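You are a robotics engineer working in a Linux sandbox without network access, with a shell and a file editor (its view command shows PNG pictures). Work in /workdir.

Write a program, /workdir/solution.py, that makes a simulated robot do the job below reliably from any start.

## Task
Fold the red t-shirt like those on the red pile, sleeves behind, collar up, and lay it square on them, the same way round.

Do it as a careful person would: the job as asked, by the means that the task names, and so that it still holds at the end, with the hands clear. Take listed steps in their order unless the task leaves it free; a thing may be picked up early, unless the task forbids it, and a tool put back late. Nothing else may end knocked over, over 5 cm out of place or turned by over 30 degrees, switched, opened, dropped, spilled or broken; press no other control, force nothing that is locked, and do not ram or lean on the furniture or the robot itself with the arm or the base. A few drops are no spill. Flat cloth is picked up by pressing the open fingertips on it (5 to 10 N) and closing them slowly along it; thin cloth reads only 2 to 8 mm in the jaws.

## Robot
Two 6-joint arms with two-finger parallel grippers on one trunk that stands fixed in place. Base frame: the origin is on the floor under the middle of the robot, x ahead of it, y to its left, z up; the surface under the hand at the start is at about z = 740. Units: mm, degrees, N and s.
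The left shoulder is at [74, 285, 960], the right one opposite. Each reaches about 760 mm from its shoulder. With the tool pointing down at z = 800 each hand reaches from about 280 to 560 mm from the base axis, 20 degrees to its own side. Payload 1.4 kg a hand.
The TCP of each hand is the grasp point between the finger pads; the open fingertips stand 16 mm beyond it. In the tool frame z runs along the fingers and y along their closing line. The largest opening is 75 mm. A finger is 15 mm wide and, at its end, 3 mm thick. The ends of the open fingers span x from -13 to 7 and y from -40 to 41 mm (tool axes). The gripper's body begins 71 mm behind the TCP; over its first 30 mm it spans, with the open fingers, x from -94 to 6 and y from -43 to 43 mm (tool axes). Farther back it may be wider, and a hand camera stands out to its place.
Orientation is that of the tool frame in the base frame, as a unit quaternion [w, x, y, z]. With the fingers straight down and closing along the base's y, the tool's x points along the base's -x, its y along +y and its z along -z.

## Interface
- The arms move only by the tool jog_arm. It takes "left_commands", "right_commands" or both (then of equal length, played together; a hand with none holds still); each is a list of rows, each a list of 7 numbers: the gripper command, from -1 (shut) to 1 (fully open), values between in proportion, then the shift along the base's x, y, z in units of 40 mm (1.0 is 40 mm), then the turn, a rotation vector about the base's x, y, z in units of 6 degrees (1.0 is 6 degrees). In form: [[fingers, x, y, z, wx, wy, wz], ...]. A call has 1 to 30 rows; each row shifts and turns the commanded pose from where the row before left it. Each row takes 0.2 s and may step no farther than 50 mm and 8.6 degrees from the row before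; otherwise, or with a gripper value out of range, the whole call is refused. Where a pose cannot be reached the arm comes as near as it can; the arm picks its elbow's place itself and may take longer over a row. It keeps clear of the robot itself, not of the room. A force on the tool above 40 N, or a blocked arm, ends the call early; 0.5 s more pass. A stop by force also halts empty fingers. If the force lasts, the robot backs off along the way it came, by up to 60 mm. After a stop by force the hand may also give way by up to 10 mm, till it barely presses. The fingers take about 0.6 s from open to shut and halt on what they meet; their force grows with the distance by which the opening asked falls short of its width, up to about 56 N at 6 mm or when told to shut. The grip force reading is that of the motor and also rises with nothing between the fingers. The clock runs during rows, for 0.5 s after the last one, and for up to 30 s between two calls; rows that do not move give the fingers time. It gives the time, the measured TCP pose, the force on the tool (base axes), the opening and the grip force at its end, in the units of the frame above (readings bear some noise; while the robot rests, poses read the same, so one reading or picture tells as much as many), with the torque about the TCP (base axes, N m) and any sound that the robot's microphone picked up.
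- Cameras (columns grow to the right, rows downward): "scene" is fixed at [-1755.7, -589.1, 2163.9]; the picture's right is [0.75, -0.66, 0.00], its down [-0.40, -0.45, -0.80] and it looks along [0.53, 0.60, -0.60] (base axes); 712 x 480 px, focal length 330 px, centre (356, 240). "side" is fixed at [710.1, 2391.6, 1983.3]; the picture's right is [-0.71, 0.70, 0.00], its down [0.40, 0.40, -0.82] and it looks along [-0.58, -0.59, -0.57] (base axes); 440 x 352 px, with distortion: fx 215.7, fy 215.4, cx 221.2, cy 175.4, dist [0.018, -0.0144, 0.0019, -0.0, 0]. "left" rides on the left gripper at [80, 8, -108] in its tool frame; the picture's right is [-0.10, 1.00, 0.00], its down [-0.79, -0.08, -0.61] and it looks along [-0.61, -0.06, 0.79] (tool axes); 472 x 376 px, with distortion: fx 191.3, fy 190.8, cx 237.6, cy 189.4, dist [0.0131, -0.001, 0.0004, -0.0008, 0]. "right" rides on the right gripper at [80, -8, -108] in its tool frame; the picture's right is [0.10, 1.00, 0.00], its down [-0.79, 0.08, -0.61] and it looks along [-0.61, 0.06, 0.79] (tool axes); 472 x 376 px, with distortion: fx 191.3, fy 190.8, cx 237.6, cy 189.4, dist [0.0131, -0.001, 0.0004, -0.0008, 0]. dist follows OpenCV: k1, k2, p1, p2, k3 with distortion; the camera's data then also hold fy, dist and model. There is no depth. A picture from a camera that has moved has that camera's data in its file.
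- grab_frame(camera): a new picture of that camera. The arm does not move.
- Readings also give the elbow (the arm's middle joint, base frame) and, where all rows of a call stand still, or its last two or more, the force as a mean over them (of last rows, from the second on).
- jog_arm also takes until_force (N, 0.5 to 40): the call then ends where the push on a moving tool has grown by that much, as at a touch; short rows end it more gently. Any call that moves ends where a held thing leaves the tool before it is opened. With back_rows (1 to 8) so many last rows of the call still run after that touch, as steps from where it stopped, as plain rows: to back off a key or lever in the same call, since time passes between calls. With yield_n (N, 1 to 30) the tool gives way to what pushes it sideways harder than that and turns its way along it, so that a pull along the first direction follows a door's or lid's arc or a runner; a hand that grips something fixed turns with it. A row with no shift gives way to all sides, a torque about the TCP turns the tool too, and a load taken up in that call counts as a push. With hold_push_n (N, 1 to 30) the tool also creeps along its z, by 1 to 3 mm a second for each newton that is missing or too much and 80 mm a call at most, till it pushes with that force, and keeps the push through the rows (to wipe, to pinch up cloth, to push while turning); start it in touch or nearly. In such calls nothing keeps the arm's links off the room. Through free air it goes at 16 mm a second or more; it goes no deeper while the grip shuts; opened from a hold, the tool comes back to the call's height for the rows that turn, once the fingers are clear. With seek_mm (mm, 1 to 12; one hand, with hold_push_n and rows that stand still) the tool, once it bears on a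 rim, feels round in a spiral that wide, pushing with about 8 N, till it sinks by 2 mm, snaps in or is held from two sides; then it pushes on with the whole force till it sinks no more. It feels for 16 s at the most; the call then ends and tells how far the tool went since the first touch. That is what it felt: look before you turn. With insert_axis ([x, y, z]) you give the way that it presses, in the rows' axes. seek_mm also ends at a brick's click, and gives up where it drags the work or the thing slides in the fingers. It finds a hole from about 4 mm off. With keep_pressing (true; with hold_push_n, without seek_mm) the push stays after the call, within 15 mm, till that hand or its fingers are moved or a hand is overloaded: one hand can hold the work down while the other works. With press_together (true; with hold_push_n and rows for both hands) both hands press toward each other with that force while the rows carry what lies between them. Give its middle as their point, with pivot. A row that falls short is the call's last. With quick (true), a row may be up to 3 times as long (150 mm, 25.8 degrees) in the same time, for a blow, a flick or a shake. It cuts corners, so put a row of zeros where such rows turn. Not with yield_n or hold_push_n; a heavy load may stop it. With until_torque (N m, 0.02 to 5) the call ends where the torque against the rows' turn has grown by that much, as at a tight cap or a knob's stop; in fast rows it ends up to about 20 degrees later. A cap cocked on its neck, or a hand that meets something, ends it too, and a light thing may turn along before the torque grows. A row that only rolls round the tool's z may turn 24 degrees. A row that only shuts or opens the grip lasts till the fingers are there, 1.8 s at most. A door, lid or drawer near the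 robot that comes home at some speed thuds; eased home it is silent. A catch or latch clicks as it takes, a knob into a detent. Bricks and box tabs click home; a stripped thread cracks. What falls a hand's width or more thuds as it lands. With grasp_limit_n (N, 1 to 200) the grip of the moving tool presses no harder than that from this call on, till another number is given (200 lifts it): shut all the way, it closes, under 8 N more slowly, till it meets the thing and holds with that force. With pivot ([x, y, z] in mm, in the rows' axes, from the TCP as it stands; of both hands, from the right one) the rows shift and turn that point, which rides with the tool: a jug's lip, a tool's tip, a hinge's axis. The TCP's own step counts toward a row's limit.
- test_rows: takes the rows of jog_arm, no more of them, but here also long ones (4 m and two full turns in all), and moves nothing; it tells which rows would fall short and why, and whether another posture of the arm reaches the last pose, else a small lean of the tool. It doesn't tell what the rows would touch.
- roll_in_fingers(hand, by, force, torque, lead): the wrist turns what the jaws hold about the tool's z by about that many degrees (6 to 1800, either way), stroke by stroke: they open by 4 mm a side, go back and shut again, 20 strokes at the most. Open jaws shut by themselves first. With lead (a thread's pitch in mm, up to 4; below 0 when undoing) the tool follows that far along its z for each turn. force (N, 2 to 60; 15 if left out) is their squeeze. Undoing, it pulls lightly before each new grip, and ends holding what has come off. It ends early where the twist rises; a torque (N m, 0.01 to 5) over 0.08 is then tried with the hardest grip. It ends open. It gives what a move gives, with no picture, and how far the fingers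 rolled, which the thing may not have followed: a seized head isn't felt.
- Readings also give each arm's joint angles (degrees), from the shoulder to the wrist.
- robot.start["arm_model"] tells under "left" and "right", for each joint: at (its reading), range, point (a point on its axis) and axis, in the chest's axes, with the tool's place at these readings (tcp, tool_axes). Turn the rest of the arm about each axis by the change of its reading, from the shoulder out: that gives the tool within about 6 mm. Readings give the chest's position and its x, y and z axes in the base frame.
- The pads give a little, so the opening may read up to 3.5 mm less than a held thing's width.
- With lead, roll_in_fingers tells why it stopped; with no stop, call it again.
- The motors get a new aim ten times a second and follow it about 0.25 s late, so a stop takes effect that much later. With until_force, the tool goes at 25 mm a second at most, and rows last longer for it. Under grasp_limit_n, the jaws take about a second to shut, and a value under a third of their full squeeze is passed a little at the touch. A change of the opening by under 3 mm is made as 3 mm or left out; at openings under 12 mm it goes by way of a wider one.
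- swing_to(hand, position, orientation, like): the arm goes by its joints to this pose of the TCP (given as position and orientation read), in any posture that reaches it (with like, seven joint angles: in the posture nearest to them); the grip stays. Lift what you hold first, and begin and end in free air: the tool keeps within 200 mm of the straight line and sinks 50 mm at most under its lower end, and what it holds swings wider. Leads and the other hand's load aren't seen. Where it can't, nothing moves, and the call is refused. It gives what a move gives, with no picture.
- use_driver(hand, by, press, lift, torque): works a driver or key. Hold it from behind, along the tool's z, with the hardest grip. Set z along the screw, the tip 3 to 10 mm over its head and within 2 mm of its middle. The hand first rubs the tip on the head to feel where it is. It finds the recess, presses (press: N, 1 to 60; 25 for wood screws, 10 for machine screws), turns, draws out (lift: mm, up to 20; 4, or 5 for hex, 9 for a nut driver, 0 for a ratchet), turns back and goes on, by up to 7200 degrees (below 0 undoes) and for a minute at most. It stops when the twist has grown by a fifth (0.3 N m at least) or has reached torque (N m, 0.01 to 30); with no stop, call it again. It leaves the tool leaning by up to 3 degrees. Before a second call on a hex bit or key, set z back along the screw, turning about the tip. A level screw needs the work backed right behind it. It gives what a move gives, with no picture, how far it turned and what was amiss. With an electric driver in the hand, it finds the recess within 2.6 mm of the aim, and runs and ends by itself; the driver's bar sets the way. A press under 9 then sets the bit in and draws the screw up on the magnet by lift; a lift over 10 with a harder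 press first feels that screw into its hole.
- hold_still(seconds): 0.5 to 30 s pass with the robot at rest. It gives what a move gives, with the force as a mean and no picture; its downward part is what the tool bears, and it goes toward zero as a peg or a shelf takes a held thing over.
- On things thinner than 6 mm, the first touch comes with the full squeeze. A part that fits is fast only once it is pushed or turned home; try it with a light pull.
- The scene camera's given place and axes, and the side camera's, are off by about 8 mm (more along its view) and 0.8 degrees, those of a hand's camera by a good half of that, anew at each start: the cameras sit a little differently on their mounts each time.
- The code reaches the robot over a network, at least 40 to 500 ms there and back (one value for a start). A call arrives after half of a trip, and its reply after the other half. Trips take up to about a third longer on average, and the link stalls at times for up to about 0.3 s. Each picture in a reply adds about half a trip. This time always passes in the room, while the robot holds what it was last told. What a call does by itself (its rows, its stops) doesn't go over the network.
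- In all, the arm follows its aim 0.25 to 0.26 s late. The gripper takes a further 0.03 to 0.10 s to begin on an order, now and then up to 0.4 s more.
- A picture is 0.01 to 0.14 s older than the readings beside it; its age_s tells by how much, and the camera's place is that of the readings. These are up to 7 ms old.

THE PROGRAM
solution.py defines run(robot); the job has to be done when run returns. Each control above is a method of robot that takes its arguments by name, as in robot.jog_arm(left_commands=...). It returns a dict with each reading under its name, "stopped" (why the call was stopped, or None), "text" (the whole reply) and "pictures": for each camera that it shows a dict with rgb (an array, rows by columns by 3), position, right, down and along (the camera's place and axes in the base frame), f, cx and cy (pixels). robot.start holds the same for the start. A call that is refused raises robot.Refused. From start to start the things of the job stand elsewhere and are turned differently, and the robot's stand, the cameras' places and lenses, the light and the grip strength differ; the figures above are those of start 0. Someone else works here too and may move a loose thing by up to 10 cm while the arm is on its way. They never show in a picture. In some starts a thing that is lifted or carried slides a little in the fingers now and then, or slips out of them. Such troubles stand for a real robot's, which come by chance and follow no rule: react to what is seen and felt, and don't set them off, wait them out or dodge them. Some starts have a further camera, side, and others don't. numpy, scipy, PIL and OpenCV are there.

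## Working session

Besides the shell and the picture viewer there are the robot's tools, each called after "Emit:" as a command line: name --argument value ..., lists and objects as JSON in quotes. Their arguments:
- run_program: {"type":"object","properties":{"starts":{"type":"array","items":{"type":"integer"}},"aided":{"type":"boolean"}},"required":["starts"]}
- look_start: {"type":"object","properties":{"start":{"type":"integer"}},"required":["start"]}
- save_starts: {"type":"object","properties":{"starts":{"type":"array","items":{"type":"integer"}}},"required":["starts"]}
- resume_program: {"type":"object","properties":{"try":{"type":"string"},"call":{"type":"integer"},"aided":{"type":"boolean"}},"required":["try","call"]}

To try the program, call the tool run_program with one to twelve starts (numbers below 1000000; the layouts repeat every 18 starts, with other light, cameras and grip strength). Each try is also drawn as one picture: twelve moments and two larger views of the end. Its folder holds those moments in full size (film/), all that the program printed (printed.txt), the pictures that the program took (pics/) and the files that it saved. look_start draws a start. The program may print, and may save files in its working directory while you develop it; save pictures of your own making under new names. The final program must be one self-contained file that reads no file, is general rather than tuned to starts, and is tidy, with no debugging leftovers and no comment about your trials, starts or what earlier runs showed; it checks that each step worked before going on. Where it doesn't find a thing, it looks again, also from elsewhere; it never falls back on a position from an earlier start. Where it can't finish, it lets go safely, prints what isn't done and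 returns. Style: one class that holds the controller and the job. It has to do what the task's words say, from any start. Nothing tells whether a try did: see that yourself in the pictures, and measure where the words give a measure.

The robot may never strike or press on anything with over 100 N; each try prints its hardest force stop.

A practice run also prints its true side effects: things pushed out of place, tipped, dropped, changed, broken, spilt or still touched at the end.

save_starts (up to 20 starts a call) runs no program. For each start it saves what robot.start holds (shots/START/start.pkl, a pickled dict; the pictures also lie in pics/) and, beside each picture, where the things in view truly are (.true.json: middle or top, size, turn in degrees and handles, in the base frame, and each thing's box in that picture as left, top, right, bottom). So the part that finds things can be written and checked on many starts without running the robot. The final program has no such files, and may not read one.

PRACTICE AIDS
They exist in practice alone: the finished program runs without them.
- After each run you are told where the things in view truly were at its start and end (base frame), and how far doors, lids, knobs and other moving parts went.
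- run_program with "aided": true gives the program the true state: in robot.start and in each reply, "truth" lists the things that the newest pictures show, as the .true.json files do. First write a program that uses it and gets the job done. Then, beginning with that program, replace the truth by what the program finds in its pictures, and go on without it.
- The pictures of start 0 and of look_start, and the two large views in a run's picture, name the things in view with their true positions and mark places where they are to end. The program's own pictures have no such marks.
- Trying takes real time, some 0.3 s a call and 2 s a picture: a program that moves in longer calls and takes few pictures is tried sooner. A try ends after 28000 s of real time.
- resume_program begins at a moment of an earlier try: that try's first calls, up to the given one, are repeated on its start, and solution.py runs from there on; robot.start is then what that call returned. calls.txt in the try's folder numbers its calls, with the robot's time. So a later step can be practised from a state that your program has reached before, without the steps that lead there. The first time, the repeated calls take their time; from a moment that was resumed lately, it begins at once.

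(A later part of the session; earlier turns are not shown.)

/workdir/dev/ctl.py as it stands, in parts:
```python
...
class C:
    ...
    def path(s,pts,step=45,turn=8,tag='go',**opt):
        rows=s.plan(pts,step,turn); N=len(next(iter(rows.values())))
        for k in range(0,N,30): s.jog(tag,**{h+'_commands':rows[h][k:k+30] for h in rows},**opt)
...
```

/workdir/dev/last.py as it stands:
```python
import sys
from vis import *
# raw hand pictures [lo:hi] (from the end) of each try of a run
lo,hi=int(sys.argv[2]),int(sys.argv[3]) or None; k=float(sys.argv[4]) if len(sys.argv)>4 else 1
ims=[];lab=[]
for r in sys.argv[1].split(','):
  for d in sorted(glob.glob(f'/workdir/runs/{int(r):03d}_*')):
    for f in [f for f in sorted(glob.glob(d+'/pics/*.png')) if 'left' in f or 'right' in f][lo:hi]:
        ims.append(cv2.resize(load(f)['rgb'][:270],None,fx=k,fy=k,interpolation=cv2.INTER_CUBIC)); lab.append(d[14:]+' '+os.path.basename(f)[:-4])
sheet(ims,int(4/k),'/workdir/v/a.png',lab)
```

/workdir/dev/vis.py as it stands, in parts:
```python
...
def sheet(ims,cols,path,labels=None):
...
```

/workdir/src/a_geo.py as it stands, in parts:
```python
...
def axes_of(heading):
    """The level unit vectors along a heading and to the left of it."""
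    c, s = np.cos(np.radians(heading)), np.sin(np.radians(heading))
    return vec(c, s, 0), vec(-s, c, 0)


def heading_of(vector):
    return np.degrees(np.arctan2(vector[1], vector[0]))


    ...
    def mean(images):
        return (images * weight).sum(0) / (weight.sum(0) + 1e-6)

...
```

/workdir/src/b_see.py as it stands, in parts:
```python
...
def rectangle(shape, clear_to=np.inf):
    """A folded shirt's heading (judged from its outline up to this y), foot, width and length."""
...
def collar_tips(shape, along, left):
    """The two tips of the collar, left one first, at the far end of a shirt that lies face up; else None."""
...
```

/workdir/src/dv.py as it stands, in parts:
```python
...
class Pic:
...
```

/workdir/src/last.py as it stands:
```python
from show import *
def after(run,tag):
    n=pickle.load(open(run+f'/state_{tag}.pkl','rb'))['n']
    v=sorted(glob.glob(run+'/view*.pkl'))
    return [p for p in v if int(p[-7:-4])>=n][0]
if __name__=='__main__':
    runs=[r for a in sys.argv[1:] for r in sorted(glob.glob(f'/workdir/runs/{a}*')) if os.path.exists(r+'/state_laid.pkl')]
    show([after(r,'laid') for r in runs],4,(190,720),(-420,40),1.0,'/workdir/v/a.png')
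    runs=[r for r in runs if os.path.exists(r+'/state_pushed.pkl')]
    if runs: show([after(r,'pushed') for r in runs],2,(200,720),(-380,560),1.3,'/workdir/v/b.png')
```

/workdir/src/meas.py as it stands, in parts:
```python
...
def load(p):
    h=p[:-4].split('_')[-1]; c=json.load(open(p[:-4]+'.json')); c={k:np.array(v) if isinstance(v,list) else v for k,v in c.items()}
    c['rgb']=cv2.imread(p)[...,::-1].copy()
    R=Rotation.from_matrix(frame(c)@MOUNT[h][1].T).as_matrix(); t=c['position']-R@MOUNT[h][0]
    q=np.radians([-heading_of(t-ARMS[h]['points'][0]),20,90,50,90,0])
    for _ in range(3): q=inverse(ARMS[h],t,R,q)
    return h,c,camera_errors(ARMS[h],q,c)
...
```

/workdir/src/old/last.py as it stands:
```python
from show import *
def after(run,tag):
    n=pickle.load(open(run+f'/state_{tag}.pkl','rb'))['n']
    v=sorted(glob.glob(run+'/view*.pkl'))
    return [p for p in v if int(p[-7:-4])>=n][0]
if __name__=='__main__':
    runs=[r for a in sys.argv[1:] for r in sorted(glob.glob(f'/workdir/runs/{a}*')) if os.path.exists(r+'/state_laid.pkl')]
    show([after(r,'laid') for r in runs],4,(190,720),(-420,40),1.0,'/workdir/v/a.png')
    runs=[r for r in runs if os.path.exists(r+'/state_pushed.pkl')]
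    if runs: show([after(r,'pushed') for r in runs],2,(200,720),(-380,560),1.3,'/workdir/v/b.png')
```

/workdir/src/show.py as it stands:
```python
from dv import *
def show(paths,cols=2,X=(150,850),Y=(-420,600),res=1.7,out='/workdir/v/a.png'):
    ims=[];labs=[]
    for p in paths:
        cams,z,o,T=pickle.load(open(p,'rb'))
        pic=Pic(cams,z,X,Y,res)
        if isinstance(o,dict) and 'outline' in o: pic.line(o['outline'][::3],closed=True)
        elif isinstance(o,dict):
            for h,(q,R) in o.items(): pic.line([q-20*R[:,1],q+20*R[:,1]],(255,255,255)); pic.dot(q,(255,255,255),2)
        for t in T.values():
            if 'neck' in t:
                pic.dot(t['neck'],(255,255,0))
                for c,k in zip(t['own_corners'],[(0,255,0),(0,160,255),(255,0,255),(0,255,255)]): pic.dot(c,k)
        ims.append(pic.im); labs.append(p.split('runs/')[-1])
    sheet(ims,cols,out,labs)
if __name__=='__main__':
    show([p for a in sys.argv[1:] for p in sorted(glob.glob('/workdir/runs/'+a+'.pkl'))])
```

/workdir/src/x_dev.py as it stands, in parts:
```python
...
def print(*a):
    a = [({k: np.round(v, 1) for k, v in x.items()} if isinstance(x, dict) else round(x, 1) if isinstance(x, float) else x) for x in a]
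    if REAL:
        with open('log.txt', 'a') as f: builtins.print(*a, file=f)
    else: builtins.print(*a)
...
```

Emit:
run_program --starts '[75,76,81,77]' --aided true

```text
start 75: the program ran to its end; ended at 369 s after 164 calls; force stops 0; side effects: shirt pile was pushed out of place; picture: runs/040_start75/film.png
truly, at the start (base frame, mm): red t-shirt middle [391.0, 7.0, 756.0], its own corners (two of the hem, then the upper outer ends) [[357.0, 395.0, 743.0], [524.0, 67.0, 742.0], [534.0, -62.0, 741.0], [470.0, -138.0, 741.0]], the middle of its top edge [263.0, -197.0, 746.0], 32% lying open
truly, at the end (base frame, mm): red t-shirt middle [470.0, -196.0, 792.0], its own corners (two of the hem, then the upper outer ends) [[588.0, -184.0, 783.0], [564.0, -261.0, 796.0], [551.0, -184.0, 803.0], [541.0, -257.0, 783.0]], the middle of its top edge [623.0, -214.0, 795.0], 28% lying open; folded red t-shirt middle [477.0, -198.0, 769.0], turned -93.0 degrees; folded red t-shirt middle [480.0, -203.0, 749.0], turned -95.0 degrees

start 76: the program ran to its end; ended at 367 s after 176 calls; force stops 0; side effects: shirt pile was pushed out of place; picture: runs/040_start76/film.png
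truly, at the start (base frame, mm): red t-shirt middle [418.0, -73.0, 756.0], its own corners (two of the hem, then the upper outer ends) [[475.0, 313.0, 743.0], [561.0, -46.0, 742.0], [541.0, -174.0, 741.0], [461.0, -233.0, 741.0]], the middle of its top edge [246.0, -242.0, 746.0], 33% lying open; folded red t-shirt middle [417.0, -497.0, 769.0], turned -99.0 degrees; folded red t-shirt middle [421.0, -495.0, 749.0], turned -102.0 degrees
truly, at the end (base frame, mm): red t-shirt middle [452.0, -198.0, 795.0], its own corners (two of the hem, then the upper outer ends) [[505.0, -247.0, 786.0], [548.0, -235.0, 788.0], [517.0, -164.0, 805.0], [535.0, -238.0, 782.0]], the middle of its top edge [643.0, -205.0, 781.0], 28% lying open; folded red t-shirt middle [478.0, -207.0, 769.0], turned -95.0 degrees; folded red t-shirt middle [481.0, -213.0, 749.0], turned -95.0 degrees

start 81: the program ran to its end; ended at 306 s after 176 calls; force stops 0; side effects: shirt pile was pushed out of place; picture: runs/040_start81/film.png
truly, at the start (base frame, mm): red t-shirt middle [493.0, -38.0, 756.0], its own corners (two of the hem, then the upper outer ends) [[562.0, 346.0, 743.0], [637.0, -15.0, 742.0], [613.0, -142.0, 741.0], [531.0, -199.0, 741.0]], the middle of its top edge [316.0, -201.0, 746.0], 32% lying open; folded red t-shirt middle [561.0, -520.0, 769.0], turned -91.0 degrees; folded red t-shirt middle [567.0, -519.0, 749.0], turned -94.0 degrees
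truly, at the end (base frame, mm): red t-shirt middle [488.0, -197.0, 791.0], its own corners (two of the hem, then the upper outer ends) [[641.0, -162.0, 785.0], [604.0, -235.0, 781.0], [539.0, -149.0, 797.0], [561.0, -262.0, 783.0]], the middle of its top edge [654.0, -216.0, 783.0], 28% lying open; folded red t-shirt middle [499.0, -200.0, 769.0], turned -94.0 degrees; folded red t-shirt middle [503.0, -204.0, 749.0], turned -95.0 degrees

start 77: the program ran to its end; ended at 308 s after 176 calls; force stops 0; side effects: shirt pile was pushed out of place; picture: runs/040_start77/film.png
truly, at the start (base frame, mm): red t-shirt middle [408.0, -116.0, 756.0], its own corners (two of the hem, then the upper outer ends) [[370.0, 272.0, 743.0], [540.0, -55.0, 742.0], [551.0, -184.0, 741.0], [488.0, -261.0, 741.0]], the middle of its top edge [281.0, -321.0, 746.0], 33% lying open; folded red t-shirt middle [413.0, -582.0, 769.0], turned -82.0 degrees; folded red t-shirt middle [416.0, -570.0, 749.0], turned -84.0 degrees
truly, at the end (base frame, mm): red t-shirt middle [468.0, -196.0, 793.0], its own corners (two of the hem, then the upper outer ends) [[586.0, -187.0, 791.0], [535.0, -273.0, 785.0], [529.0, -168.0, 800.0], [569.0, -237.0, 783.0]], the middle of its top edge [596.0, -195.0, 794.0], 27% lying open; folded red t-shirt middle [477.0, -195.0, 769.0], turned -95.0 degrees; folded red t-shirt middle [476.0, -199.0, 749.0], turned -95.0 degrees
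```

```bash
cd /workdir/src; for s in 75 76 77 81; do echo == $s; grep -h "axis\|inset\|^   T \|LAY\|REL\|MISH" ../runs/040_start$s/log.txt | cut -c1-260; done; cat > /tmp/mk.py <<'EOF'
import sys; sys.path.insert(0,'/workdir/src')
from dv import *
ims=[]
for t,h in (('a',0),('a',1),('d2',0),('d2',1)):
  for r in sorted(glob.glob('/workdir/runs/040*')): ims.append(pickle.load(open(r+f'/hand_{t}.pkl','rb'))[0][h]['rgb'])
sheet(ims,4,'/workdir/v/a.png',['']*16)
EOF
python3 /tmp/mk.py
```

```text
== 75
 [639.9 132.5]] axis -3.5 weft -3.0 warp -4.0
   inset 20.1 span 253.2
   T 0 turn None hands [34 211 272] [298 193 269] neck [366 196 157] hemL [287 35 11] hemR [272 188 211] slvL [238 -42 2] mid [173 159 132] cor [249 -35 9] [386 199 233] [9 212 267] [4 47 -2]
   T 0 down None hands [20 -113 24] [281 -109 20] neck [320 -5 4] hemL [289 34 1] hemR [265 -72 5] slvL [236 -43 -2] mid [171 4 12] cor [342 -110 9] [343 150 -2] [-1 125 22] [10 -110 6]
   LAY 0 REL NR[-175 -111] FR[157 -117] FL[163 143] NL[-182 125] neck [137 -12] own [107 28] [80 -78] [66 23] [53 -48]
   T 1 swing None hands [61 -20 526] [308 -87 532] neck [373 -115 439] hemL [329 -98 168] hemR [304 -80 471] slvL [289 -71 69] mid [207 -52 370] cor [403 -124 365] [390 -100 370] [62 -1 529] [68 -76 489]
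   T 1 swing None hands [61 -20 526] [308 -87 532] neck [373 -115 439] hemL [329 -98 168] hemR [304 -80 471] slvL [290 -71 69] mid [207 -52 370] cor [403 -124 365] [390 -100 370] [62 -1 529] [68 -76 489]
   T 1 swing None hands [61 -20 526] [308 -87 532] neck [373 -115 439] hemL [329 -98 168] hemR [304 -80 471] slvL [290 -71 70] mid [207 -52 370] cor [403 -124 365] [390 -100 370] [62 -1 529] [68 -76 489]
   T 1 swing None hands [61 -20 526] [308 -87 532] neck [373 -115 439] hemL [329 -98 168] hemR [304 -80 471] slvL [290 -71 70] mid [207 -52 370] cor [403 -124 365] [390 -100 370] [62 -1 529] [68 -76 489]
   T 1 swing None hands [61 -20 526] [308 -87 532] neck [373 -115 439] hemL [329 -98 168] hemR [304 -80 471] slvL [290 -71 70] mid [207 -52 370] cor [403 -124 365] [390 -100 370] [62 -1 529] [68 -75 489]
   T 1 swing None hands [61 -20 526] [308 -87 532] neck [373 -115 439] hemL [329 -98 168] hemR [304 -80 471] slvL [290 -71 70] mid [207 -52 370] cor [403 -124 365] [390 -100 370] [62 -1 529] [69 -75 489]
   T 1 turn None hands [34 212 271] [299 191 271] neck [368 196 160] hemL [291 31 5] hemR [280 190 206] slvL [238 -47 3] mid [177 158 132] cor [249 -40 9] [389 199 236] [11 213 268] [6 53 -2]
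   T 1 down None hands [19 -111 24] [281 -109 21] neck [323 -4 3] hemL [291 32 1] hemR [266 -50 11] slvL [239 -48 -1] mid [174 6 12] cor [339 -109 5] [349 143 -6] [4 138 24] [9 -109 7]
   LAY 1 REL NR[-177 -109] FR[154 -116] FL[168 136] NL[-176 137] neck [140 -12] own [109 26] [82 -56] [68 17] [55 -53]
   T 2 swing None hands [59 -19 525] [306 -87 535] neck [375 -113 442] hemL [328 -108 168] hemR [310 -87 471] slvL [294 -72 72] mid [208 -54 370] cor [406 -120 368] [391 -98 372] [61 -1 528] [46 -48 512]
   T 2 swing None hands [59 -19 525] [306 -87 535] neck [375 -113 442] hemL [328 -108 168] hemR [310 -87 471] slvL [294 -72 72] mid [208 -53 370] cor [406 -120 368] [391 -97 372] [61 -1 529] [46 -48 513]
   T 2 turn None hands [35 212 271] [299 191 272] neck [368 196 160] hemL [292 27 5] hemR [287 187 202] slvL [251 -47 9] mid [179 156 131] cor [260 -38 13] [391 200 236] [12 212 267] [12 51 -1]
   T 2 down None hands [21 -110 25] [283 -108 22] neck [327 -5 9] hemL [293 26 1] hemR [273 -54 14] slvL [251 -50 1] mid [176 5 12] cor [339 -108 3] [358 139 4] [8 139 16] [11 -108 8]
   LAY 2 REL NR[-175 -109] FR[154 -115] FL[177 131] NL[-172 138] neck [144 -11] own [110 20] [89 -59] [73 17] [67 -56]
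   REL NR[-178 -116] FR[156 -121] FL[177 131] NL[-173 137] neck [147 -8] own [110 20] [90 -58] [73 18] [67 -56]
== 76
 [639.9 166.1]] axis 0.2 weft -4.5 warp -4.0
   inset 1.6 span 272.2
   T 0 turn None hands [15 211 271] [299 191 266] neck [368 184 137] hemL [245 16 58] hemR [279 183 183] slvL [250 0 17] mid [174 144 128] cor [277 7 47] [362 216 220] [4 217 275] [40 22 9]
   T 0 down None hands [2 -110 22] [282 -108 23] neck [363 15 -1] hemL [249 -13 19] hemR [262 -26 24] slvL [246 -9 1] mid [169 4 15] cor [328 -123 10] [362 114 18] [2 111 20] [13 -114 1]
   LAY 0 REL NR[-181 -117] FR[133 -125] FL[167 112] NL[-193 108] neck [168 13] own [54 -15] [67 -28] [52 -65] [51 -12]
   T 1 swing None hands [42 -15 527] [309 -88 531] neck [372 -113 417] hemL [249 -154 203] hemR [303 -89 448] slvL [288 -33 68] mid [204 -51 357] cor [395 -119 349] [402 -117 343] [62 12 534] [31 -6 515]
   T 1 swing None hands [42 -15 527] [309 -88 531] neck [371 -113 417] hemL [249 -154 203] hemR [303 -89 448] slvL [287 -33 68] mid [204 -51 357] cor [394 -120 349] [401 -118 343] [62 12 534] [31 -6 515]
   T 1 swing None hands [42 -15 527] [309 -88 531] neck [371 -113 417] hemL [249 -155 203] hemR [303 -89 448] slvL [287 -32 68] mid [204 -51 357] cor [395 -119 349] [402 -117 343] [62 12 534] [31 -6 515]
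   T 1 swing None hands [42 -15 527] [309 -88 531] neck [371 -113 417] hemL [249 -154 203] hemR [303 -89 448] slvL [287 -33 68] mid [204 -51 357] cor [395 -120 349] [401 -118 343] [62 12 534] [31 -6 515]
   T 1 swing None hands [42 -15 527] [309 -88 531] neck [371 -113 417] hemL [249 -154 203] hemR [303 -89 448] slvL [287 -33 68] mid [204 -51 357] cor [395 -120 349] [401 -118 343] [62 12 534] [31 -6 515]
   T 1 swing None hands [42 -15 527] [309 -88 531] neck [371 -113 417] hemL [249 -154 203] hemR [303 -89 448] slvL [288 -33 68] mid [204 -51 357] cor [395 -120 349] [401 -118 343] [62 12 534] [31 -6 515]
   T 1 turn None hands [17 211 272] [299 190 267] neck [372 184 137] hemL [233 -9 30] hemR [285 181 177] slvL [255 -14 8] mid [174 150 121] cor [255 -14 8] [383 195 217] [5 219 276] [43 34 10]
   T 1 down None hands [2 -111 22] [282 -108 19] neck [357 17 -1] hemL [230 -21 12] hemR [267 -34 12] slvL [254 -19 2] mid [168 11 13] cor [318 -125 12] [358 131 15] [14 123 14] [9 -108 9]
   LAY 1 REL NR[-186 -112] FR[124 -127] FL[162 129] NL[-181 120] neck [162 15] own [35 -23] [72 -37] [38 41] [59 -21]
   T 2 swing None hands [40 -18 527] [306 -90 534] neck [370 -113 416] hemL [252 -152 189] hemR [300 -86 448] slvL [286 -39 65] mid [200 -53 356] cor [400 -118 343] [400 -118 343] [29 -9 516] [57 -62 509]
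   T 2 swing None hands [40 -18 527] [306 -90 534] neck [370 -113 416] hemL [252 -151 189] hemR [300 -86 448] slvL [286 -39 65] mid [200 -53 357] cor [400 -118 343] [400 -118 343] [29 -9 516] [57 -62 509]
   T 2 turn None hands [16 210 269] [300 191 269] neck [374 177 139] hemL [229 -17 24] hemR [285 179 178] slvL [257 -14 6] mid [174 144 121] cor [257 -14 6] [366 213 222] [5 217 274] [39 31 9]
   T 2 down None hands [3 -113 21] [282 -106 20] neck [359 18 -1] hemL [224 -35 4] hemR [267 -21 8] slvL [254 -24 1] mid [168 9 14] cor [316 -124 11] [369 114 13] [4 106 -3] [10 -110 8]
   LAY 2 REL NR[-185 -114] FR[121 -126] FL[174 112] NL[-192 103] neck [164 16] own [29 -38] [72 -24] [35 45] [59 -26]
   REL NR[-188 -125] FR[122 -128] FL[174 113] NL[-192 104] neck [164 16] own [30 -37] [72 -22] [35 46] [59 -26]
== 77
 [639.9 140.4]] axis -3.3 weft -2.5 warp -4.5
   inset 17.5 span 259.0
   T 0 turn None hands [33 210 275] [305 193 266] neck [369 209 151] hemL [293 52 38] hemR [276 191 200] slvL [258 -10 -2] mid [177 158 129] cor [277 -8 9] [361 236 225] [17 223 293] [38 45 13]
   T 0 down None hands [20 -113 27] [287 -110 23] neck [317 14 2] hemL [288 31 25] hemR [246 -51 16] slvL [258 -10 -2] mid [172 5 14] cor [342 -90 9] [354 140 22] [-1 113 14] [12 -123 14]
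   LAY 0 REL NR[-171 -130] FR[159 -99] FL[171 131] NL[-184 105] neck [134 6] own [105 23] [63 -59] [45 6] [75 -18]
   T 1 swing None hands [58 -20 534] [311 -90 538] neck [376 -101 431] hemL [315 -105 160] hemR [295 -82 467] slvL [288 -34 86] mid [205 -54 371] cor [399 -113 373] [409 -104 360] [45 0 534] [52 -71 502]
   T 1 swing None hands [58 -20 534] [311 -90 538] neck [376 -101 431] hemL [316 -105 160] hemR [296 -82 467] slvL [290 -31 87] mid [206 -53 371] cor [399 -114 373] [409 -104 360] [45 0 534] [52 -71 502]
   T 1 swing None hands [58 -20 534] [311 -90 538] neck [376 -101 431] hemL [315 -103 160] hemR [295 -82 467] slvL [289 -30 87] mid [205 -53 371] cor [398 -115 373] [408 -105 360] [45 0 534] [52 -71 502]
   T 1 swing None hands [58 -20 534] [311 -90 538] neck [376 -101 431] hemL [314 -103 160] hemR [295 -82 467] slvL [289 -31 86] mid [205 -53 371] cor [398 -114 373] [408 -104 360] [45 0 534] [52 -71 502]
   T 1 swing None hands [58 -20 534] [311 -90 538] neck [376 -101 431] hemL [315 -104 160] hemR [295 -82 467] slvL [289 -32 87] mid [205 -53 371] cor [398 -115 373] [408 -105 360] [45 0 534] [52 -71 502]
   T 1 swing None hands [58 -20 534] [311 -90 538] neck [377 -102 431] hemL [315 -105 160] hemR [295 -82 467] slvL [289 -33 86] mid [205 -54 371] cor [398 -116 373] [408 -106 360] [45 0 534] [52 -71 502]
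   T 1 turn None hands [34 209 277] [305 190 272] neck [362 194 152] hemL [276 18 20] hemR [277 191 199] slvL [269 -22 5] mid [178 158 130] cor [269 -22 5] [359 221 226] [17 222 294] [30 45 14]
   T 1 down None hands [19 -113 24] [287 -110 24] neck [285 42 16] hemL [277 14 7] hemR [241 -42 12] slvL [270 -23 -2] mid [172 8 13] cor [339 -80 3] [358 132 16] [2 127 13] [11 -123 16]
   LAY 1 REL NR[-172 -131] FR[156 -89] FL[175 124] NL[-182 120] neck [102 34] own [94 6] [58 -50] [43 44] [87 -32]
   T 2 swing None hands [58 -21 529] [313 -88 532] neck [377 -102 425] hemL [314 -99 153] hemR [286 -88 468] slvL [298 -31 77] mid [207 -53 365] cor [398 -116 366] [406 -105 353] [45 -1 530] [51 -71 495]
   T 2 swing None hands [59 -20 529] [313 -88 532] neck [377 -101 425] hemL [313 -100 154] hemR [286 -88 468] slvL [298 -32 77] mid [207 -54 365] cor [399 -114 366] [407 -103 353] [45 -1 530] [51 -71 495]
   T 2 turn None hands [32 211 275] [305 189 272] neck [361 194 153] hemL [290 27 18] hemR [265 185 206] slvL [278 -26 4] mid [181 156 129] cor [278 -26 4] [362 220 220] [16 225 292] [32 41 9]
   T 2 down None hands [18 -112 25] [287 -112 24] neck [300 18 11] hemL [291 25 8] hemR [247 -66 4] slvL [278 -26 1] mid [174 6 13] cor [331 -94 -2] [343 145 25] [13 133 13] [10 -122 17]
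   LAY 2 REL NR[-172 -131] FR[147 -103] FL[161 136] NL[-171 126] neck [118 10] own [108 16] [64 -74] [50 30] [95 -34]
   REL NR[-174 -141] FR[145 -109] FL[161 138] NL[-170 127] neck [119 10] own [108 17] [65 -73] [49 31] [95 -34]
== 81
 [627.8 148. ]] axis -3.1 weft -1.5 warp -4.5
   inset 12.1 span 264.4
   T 0 turn None hands [28 212 272] [302 191 264] neck [361 191 152] hemL [321 58 7] hemR [301 181 166] slvL [247 -47 14] mid [176 161 128] cor [247 -47 14] [374 204 75] [12 222 285] [32 48 7]
   T 0 down None hands [14 -112 24] [286 -110 19] neck [339 5 3] hemL [319 53 -1] hemR [289 -29 1] slvL [244 -50 -1] mid [173 7 11] cor [343 -105 17] [345 152 7] [19 128 18] [16 -116 4]
   LAY 0 REL NR[-176 -120] FR[150 -115] FL[158 142] NL[-168 125] neck [150 -5] own [130 44] [99 -37] [33 41] [53 -57]
   T 1 swing None hands [53 -18 533] [311 -88 537] neck [370 -108 439] hemL [358 -107 193] hemR [328 -93 443] slvL [280 -65 72] mid [209 -51 375] cor [397 -111 364] [387 -86 366] [41 -4 527] [51 -81 502]
   T 1 swing None hands [53 -18 533] [311 -88 537] neck [369 -107 439] hemL [358 -108 193] hemR [328 -93 443] slvL [281 -63 71] mid [209 -52 375] cor [398 -111 364] [388 -86 366] [41 -4 527] [51 -81 502]
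   T 1 swing None hands [53 -18 533] [311 -88 537] neck [369 -107 439] hemL [358 -109 193] hemR [328 -93 443] slvL [281 -63 71] mid [209 -52 375] cor [398 -110 364] [388 -86 366] [41 -4 527] [51 -81 502]
   T 1 swing None hands [53 -18 533] [311 -88 537] neck [369 -107 439] hemL [358 -109 193] hemR [328 -93 443] slvL [282 -63 71] mid [209 -52 375] cor [398 -111 365] [388 -86 366] [41 -4 527] [51 -81 502]
   T 1 swing None hands [53 -18 533] [311 -88 537] neck [370 -108 439] hemL [358 -109 193] hemR [328 -93 443] slvL [281 -65 72] mid [209 -52 375] cor [397 -112 364] [388 -87 366] [41 -4 527] [51 -81 502]
   T 1 swing None hands [53 -18 533] [311 -88 537] neck [370 -108 439] hemL [358 -110 193] hemR [328 -93 443] slvL [280 -66 72] mid [209 -52 375] cor [397 -112 364] [388 -87 366] [41 -4 527] [51 -81 502]
   T 1 turn None hands [27 210 273] [303 191 268] neck [364 196 155] hemL [331 62 11] hemR [305 182 166] slvL [257 -47 8] mid [181 160 129] cor [248 -55 3] [382 204 78] [12 221 285] [37 48 8]
   T 1 down None hands [15 -112 26] [287 -109 23] neck [344 4 2] hemL [327 56 -1] hemR [291 -13 -2] slvL [256 -49 3] mid [177 7 11] cor [345 -103 20] [347 155 5] [24 127 12] [18 -116 4]
   LAY 1 REL NR[-174 -119] FR[153 -113] FL[160 147] NL[-163 124] neck [155 -5] own [138 47] [101 -21] [40 37] [65 -57]
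   T 2 swing None hands [54 -21 530] [311 -89 539] neck [374 -104 441] hemL [364 -108 193] hemR [330 -89 442] slvL [289 -70 73] mid [212 -53 373] cor [405 -106 368] [391 -82 371] [42 -7 526] [51 -85 496]
   T 2 swing None hands [54 -20 531] [311 -89 539] neck [373 -106 442] hemL [363 -111 193] hemR [330 -90 442] slvL [289 -71 73] mid [212 -54 373] cor [405 -108 368] [391 -84 370] [42 -7 526] [51 -84 496]
   T 2 turn None hands [27 210 272] [304 191 266] neck [365 196 152] hemL [331 59 9] hemR [304 182 162] slvL [258 -48 7] mid [181 160 126] cor [252 -57 5] [383 203 77] [14 222 286] [37 48 7]
   T 2 down None hands [15 -113 27] [288 -109 24] neck [346 4 2] hemL [328 57 3] hemR [296 -19 -1] slvL [257 -50 2] mid [177 8 11] cor [345 -103 19] [348 157 1] [11 121 16] [10 -107 19]
   LAY 2 REL NR[-182 -110] FR[153 -113] FL[161 148] NL[-177 118] neck [157 -5] own [139 48] [106 -28] [36 53] [66 -58]
   REL NR[-179 -130] FR[153 -120] FL[161 148] NL[-177 120] neck [156 -5] own [139 48] [107 -28] [36 54] [66 -58]
```

View /workdir/v/a.png

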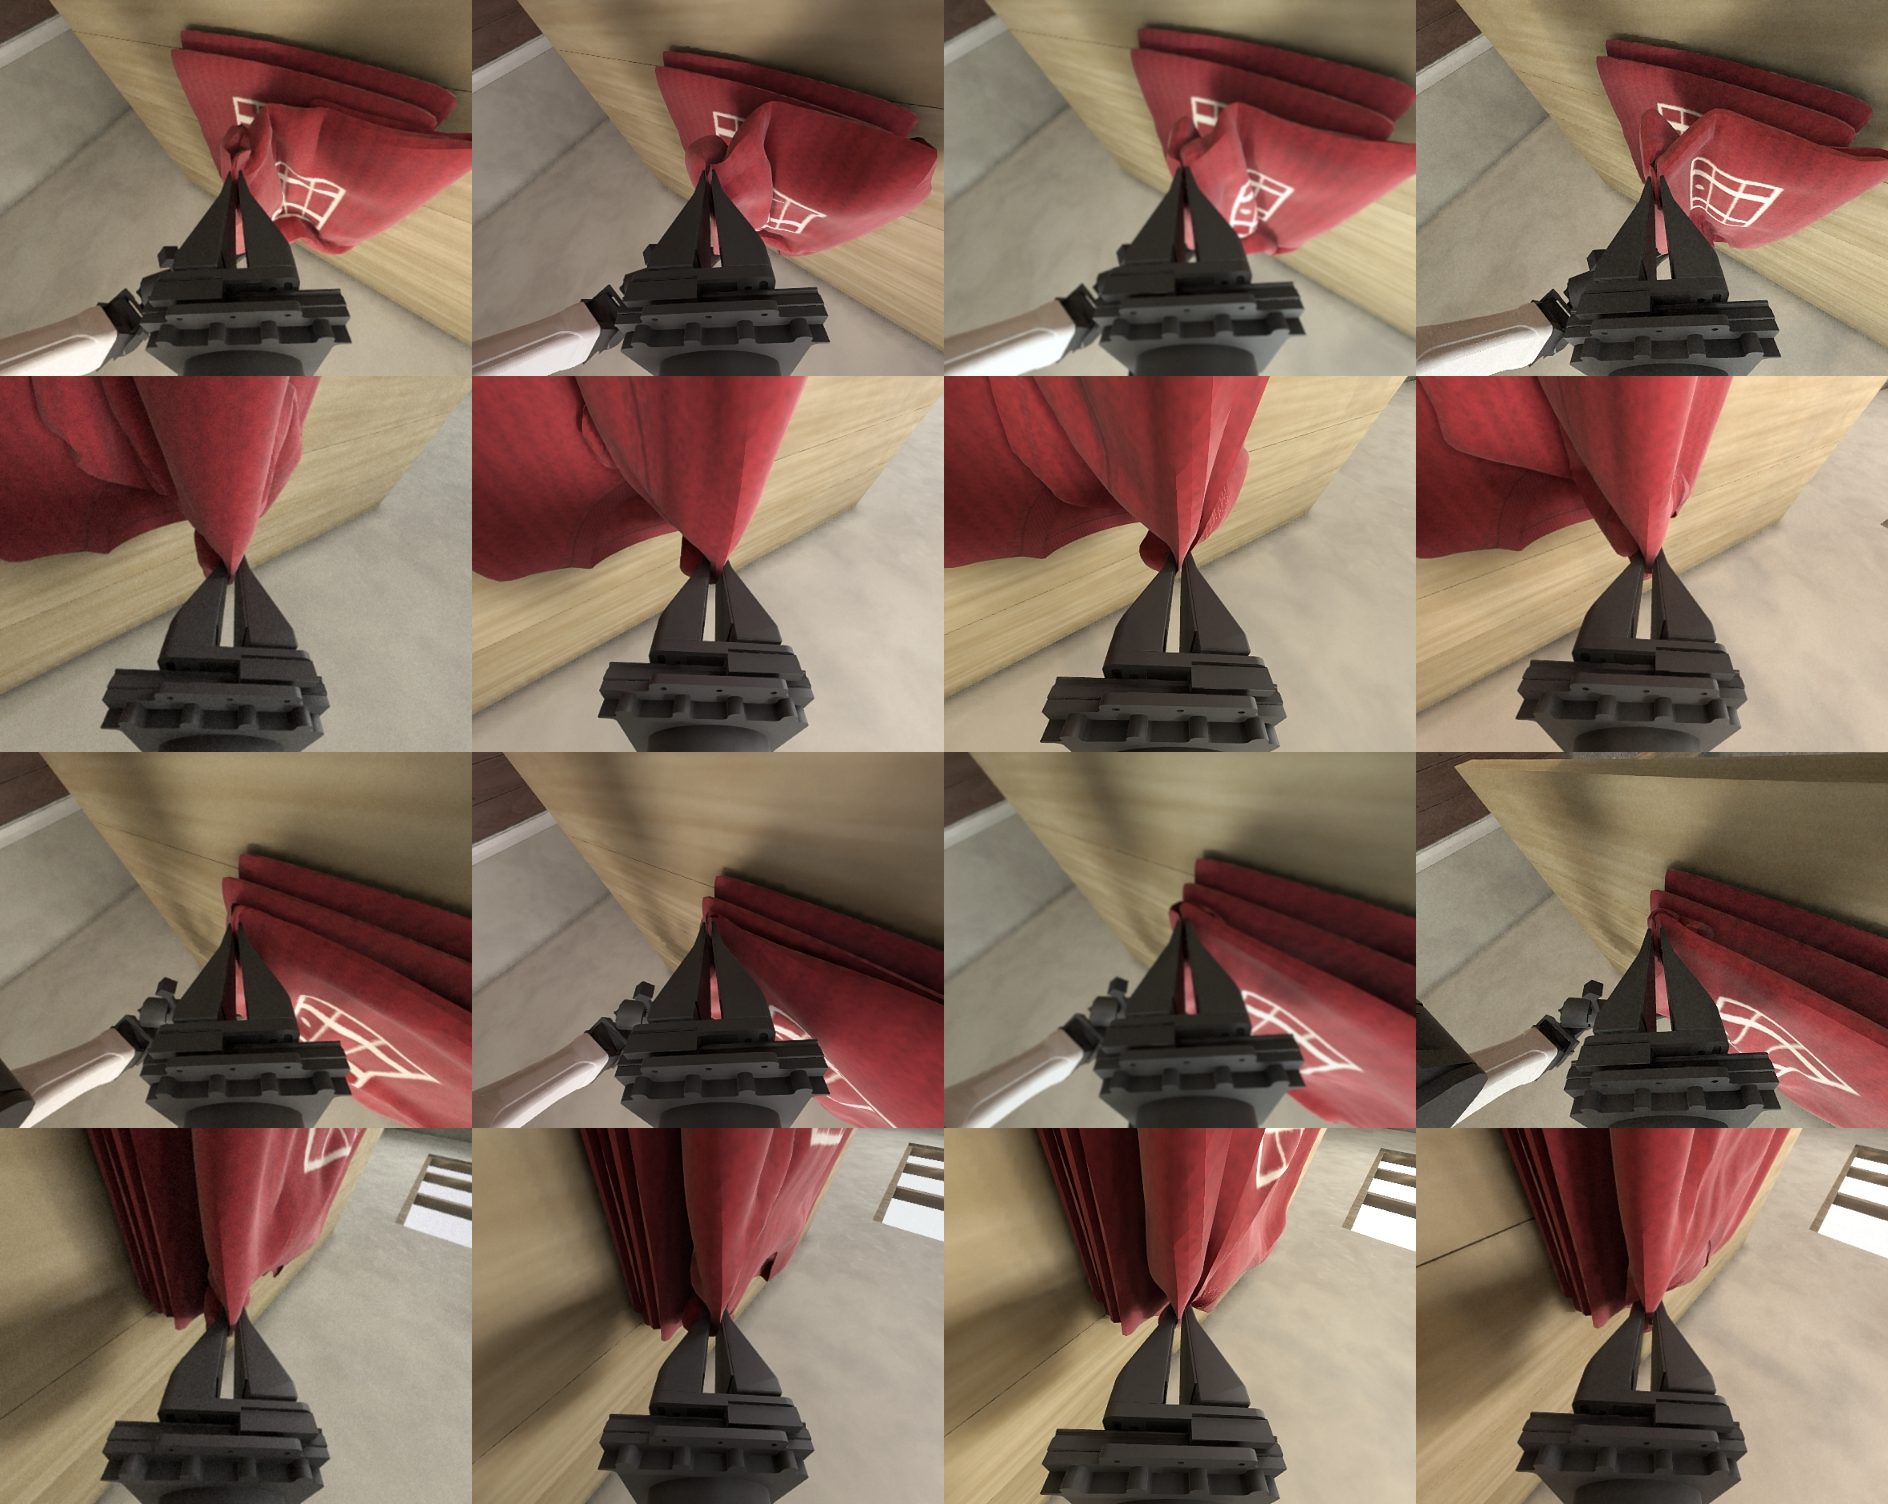

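```bash
cd /workdir/src; python3 meas.py 040
```

```text
040_start75  142  143  140  138  136  133 | -136 -133 -133 -132 -140 -140 |  339  341  313  331  324 |  146    6  283
        pile  210  214  218  222  226  136 | -136 -134 -134 -135 -133 -134 |  321  337  329  341  324 |  113   -0  362 [ 294.7 -189.1] -4.1
040_start76  133  139  142  142  137  129 | -135 -133 -135 -134 -136 -135 |  361  365  328  334  311 |  132    5  279
        pile  135  135  133  135  137  136 | -134 -133 -133 -134 -135 -135 |  328  344  335  345  329 |  118    0  272 [ 283.4 -193.4] -4.7
040_start77  131  133  132  136  137  139 | -145 -143 -141 -142 -141 -131 |  359  352  326  335  329 |  157   -8  284
        pile  208  213  219  224  228  134 | -134 -135 -135 -136 -136 -137 |  330  343  335  344  330 |  120    0  365 [ 294.5 -186.5] -5.1
040_start81  131  136  138  139  140  139 | -137 -135 -133 -126 -133 -128 |  337  346  324  322  318 |  130    7  277
        pile  211  216  222  227  137  137 | -135 -134 -133 -134 -134 -134 |  323  340  330  338  325 |  113    0  362 [ 308.7 -189.2] -5.3
```

View /workdir/v/a.png

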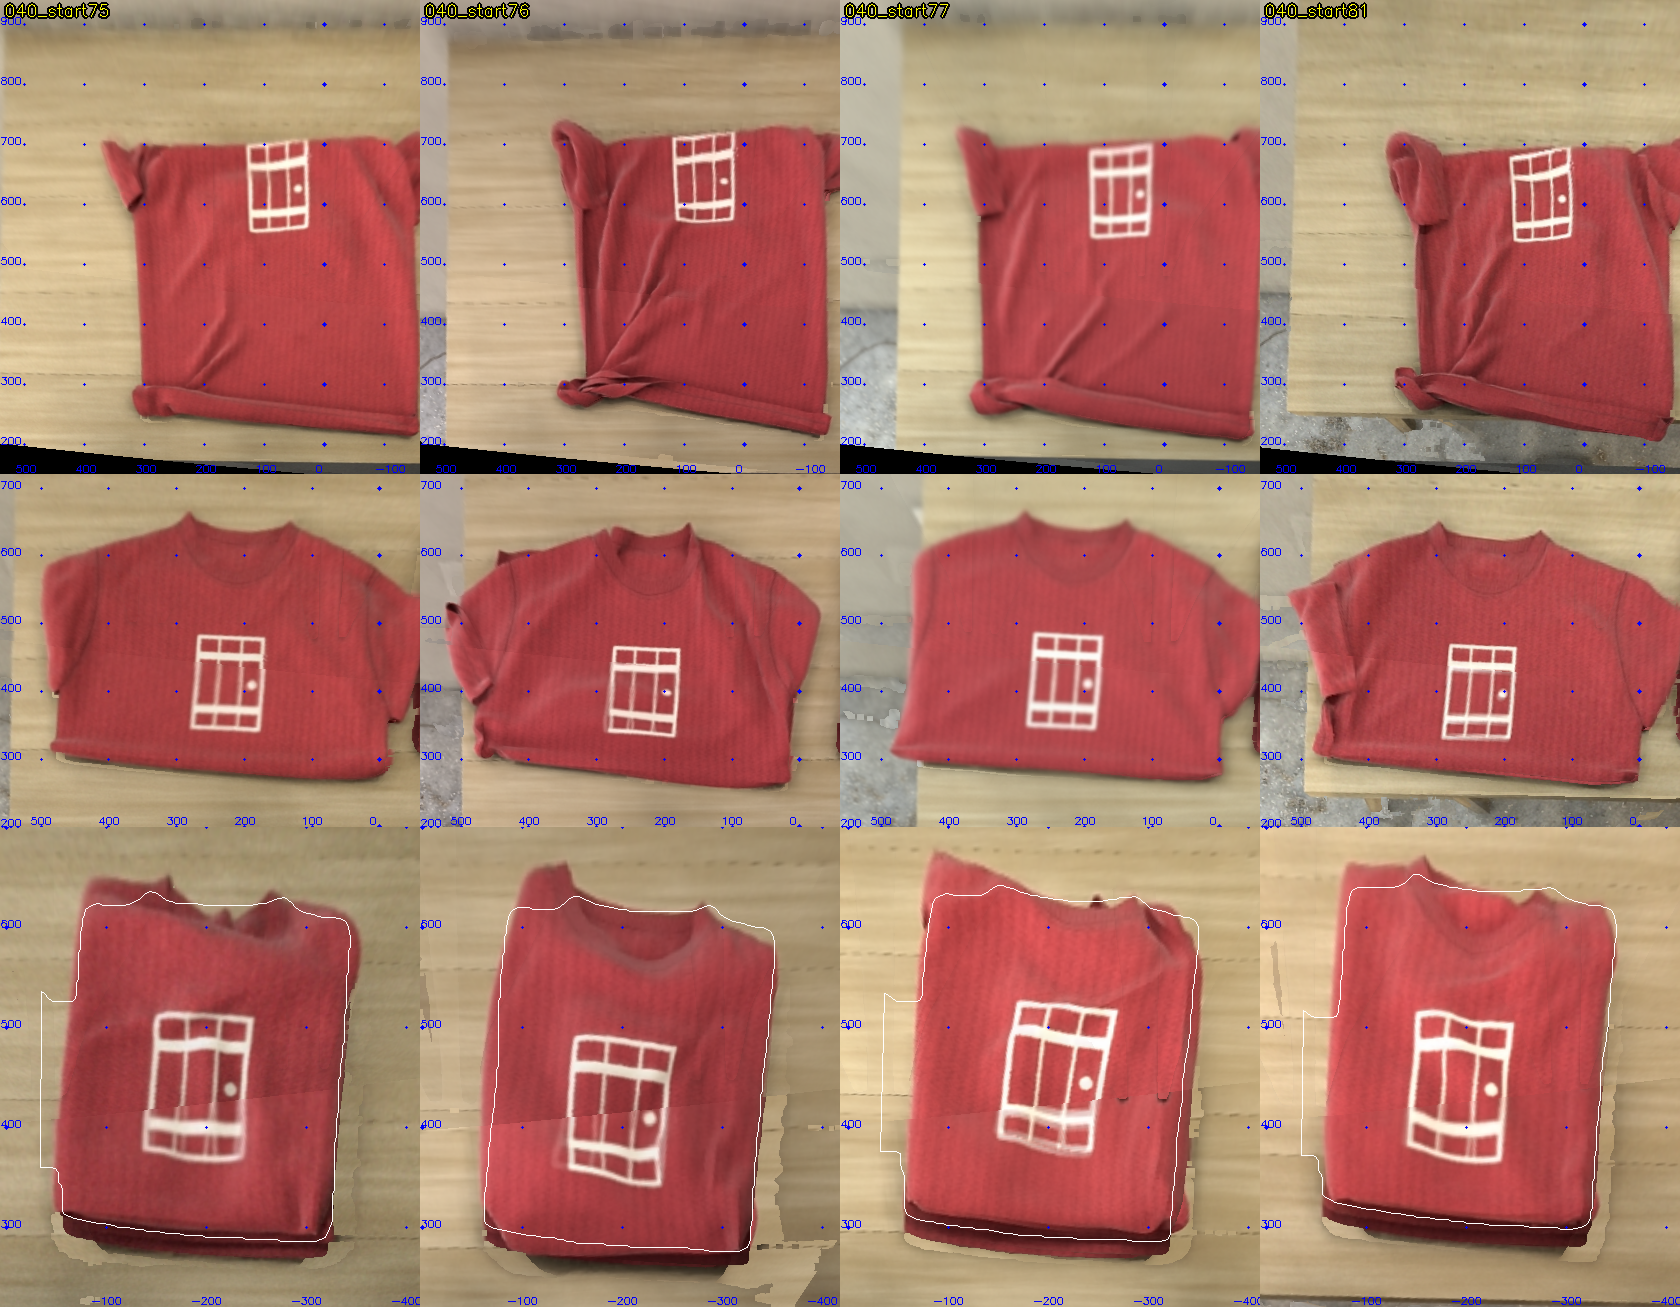

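```bash
cd /workdir/src; cat > /tmp/q.py <<'EOF'
import sys; sys.path.insert(0,'/workdir/src')
from dv import *
from last import after
for r in sorted(glob.glob('/workdir/runs/040*')):
    for t in ('a','d2'):
        c,z,pl,T=pickle.load(open(r+f'/hand_{t}.pkl','rb')); al,le=axes_of(pl['heading']); q=np.array(T[('r',False)]['neck'])-pl['foot']
        print(r[14:],t,q@al,q@le,q[2])
T=pickle.load(open(after(r,'laid'),'rb'))[3]
for k,v in T.items(): print(v)
for r in sorted(glob.glob('/workdir/runs/03[79]*')+glob.glob('/workdir/runs/040*')):
    T=pickle.load(open(after(r,'laid'),'rb'))[3]; s=T[('r',False)]; print(r[14:],s.get('size'),s.get('yaw'),s['top_z'],s['lies_open'])
EOF
python3 /tmp/q.py
```

```text
040_start75 a 305.09894242565906 35.63353948813413 791.0
040_start75 d2 327.00852743895314 -4.924691298541446 791.0
040_start76 a 340.5787882292387 50.945728497814315 781.0
040_start76 d2 359.3617263857504 18.40035656556169 781.0
040_start77 a 284.15033359454924 77.18564231677851 808.0
040_start77 d2 300.4767012088639 18.41107536369703 793.0
040_start81 a 329.7399168972337 67.25190173986871 794.0
040_start81 d2 346.4060129415638 4.488526729906371 784.0
{'name': 'red t-shirt', 'centre': [488.0, -197.0, 791.0], 'corners': [[643.0, -330.0, 790.0], [670.0, -64.0, 781.0], [331.0, -68.0, 798.0], [311.0, -317.0, 801.0]], 'top_z': 818.0, 'own_corners': [[641.0, -162.0, 785.0], [604.0, -235.0, 781.0], [539.0, -149.0, 797.0], [561.0, -262.0, 783.0]], 'lies_open': 0.28, 'neck': [654.0, -216.0, 783.0]}
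{'name': 'folded red t-shirt', 'centre': [499.0, -200.0, 769.0], 'size': [286.0, 372.0, 20.0], 'yaw': -94.0, 'tilt': 0, 'foot_top_z': [760.0, 779.0]}
{'name': 'folded red t-shirt', 'centre': [503.0, -204.0, 749.0], 'size': [286.0, 372.0, 20.0], 'yaw': -95.0, 'tilt': 0, 'foot_top_z': [736.0, 762.0]}
037_start56 None None 830.0 0.28
037_start57 None None 820.0 0.29
037_start58 None None 825.0 0.27
037_start61 None None 824.0 0.28
039_start108 None None 823.0 0.27
039_start113 None None 820.0 0.28
039_start117 None None 821.0 0.28
039_start95 None None 820.0 0.28
040_start75 None None 828.0 0.28
040_start76 None None 825.0 0.28
040_start77 None None 824.0 0.27
040_start81 None None 818.0 0.28
```

```bash
cd /workdir/src; cat > /tmp/q.py <<'EOF'
import sys; sys.path.insert(0,'/workdir/src')
from dv import *
from last import after
from multiprocessing import Pool
def one(r):
    a=pickle.load(open(after(r,'spread'),'rb')); b=pickle.load(open(after(r,'T1'),'rb'))
    sh=b[2]; box=rectangle(sh); t=collar_tips(sh,*axes_of(box['heading']))
    s=f"{r[14:]} {box['heading']:.1f} "+('none' if t is None else f"tips {np.linalg.norm(t[0]-t[1]):.0f} dir {heading_of(t[0]-t[1])-90:.1f} axis {heading_of(t.mean(0)-sh['print'].mean(0)):.1f} dist {np.linalg.norm(t.mean(0)-sh['print'].mean(0)):.0f} area {len(sh['area'])*4/1000:.0f} ymin {sh['outline'][:,1].min()-sh['print'][:,1].mean():.0f}")
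    return np.vstack([Pic(a[0],744,(170,780),(-240,400),640/310).im,Pic(b[0],748,(240,700),(-100,540),640/310).im]),s
runs=[r for a in sys.argv[1:] for r in sorted(glob.glob(f'/workdir/runs/{a}*'))]
o=Pool(2).map(one,runs); print('\n'.join(s for _,s in o))
sheet([i for i,_ in o],6,'/workdir/v/a.png',[r[14:] for r in runs])
EOF
python3 /tmp/q.py 034 035 036 037 039_start117 040_start76
```

```text
034_start44 -6.2 tips 145 dir -4.7 axis -4.0 dist 236 area 174 ymin -293
034_start48 -5.3 tips 142 dir -8.2 axis -8.2 dist 233 area 178 ymin -299
034_start49 -5.3 tips 147 dir -8.4 axis -6.2 dist 239 area 178 ymin -283
034_start50 -5.2 tips 146 dir -5.5 axis -4.4 dist 237 area 172 ymin -279
035_start51 -4.4 tips 144 dir -5.7 axis -7.6 dist 230 area 168 ymin -303
035_start54 -5.2 tips 145 dir -3.1 axis -3.0 dist 236 area 156 ymin -283
035_start63 -6.3 tips 143 dir -5.1 axis -4.6 dist 231 area 170 ymin -290
035_start65 -4.9 tips 152 dir -6.2 axis -3.7 dist 244 area 172 ymin -288
036_start55 -4.4 tips 149 dir -9.8 axis -10.2 dist 241 area 185 ymin -312
036_start59 -5.7 tips 146 dir -7.1 axis -8.1 dist 237 area 166 ymin -298
036_start60 -6.5 tips 150 dir -4.6 axis -5.2 dist 232 area 169 ymin -294
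036_start71 -3.7 tips 150 dir -9.3 axis -6.6 dist 245 area 174 ymin -290
037_start56 -4.9 tips 104 dir -11.1 axis -9.5 dist 235 area 168 ymin -313
037_start57 -5.8 tips 146 dir -9.8 axis -7.9 dist 238 area 181 ymin -296
037_start58 -3.3 tips 144 dir -1.7 axis -1.2 dist 234 area 165 ymin -295
037_start61 -4.2 tips 149 dir -7.7 axis -7.8 dist 235 area 176 ymin -308
039_start117 -5.0 tips 147 dir -6.3 axis -5.1 dist 228 area 169 ymin -293
040_start76 -5.6 tips 127 dir 3.6 axis 0.3 dist 236 area 163 ymin -253
```

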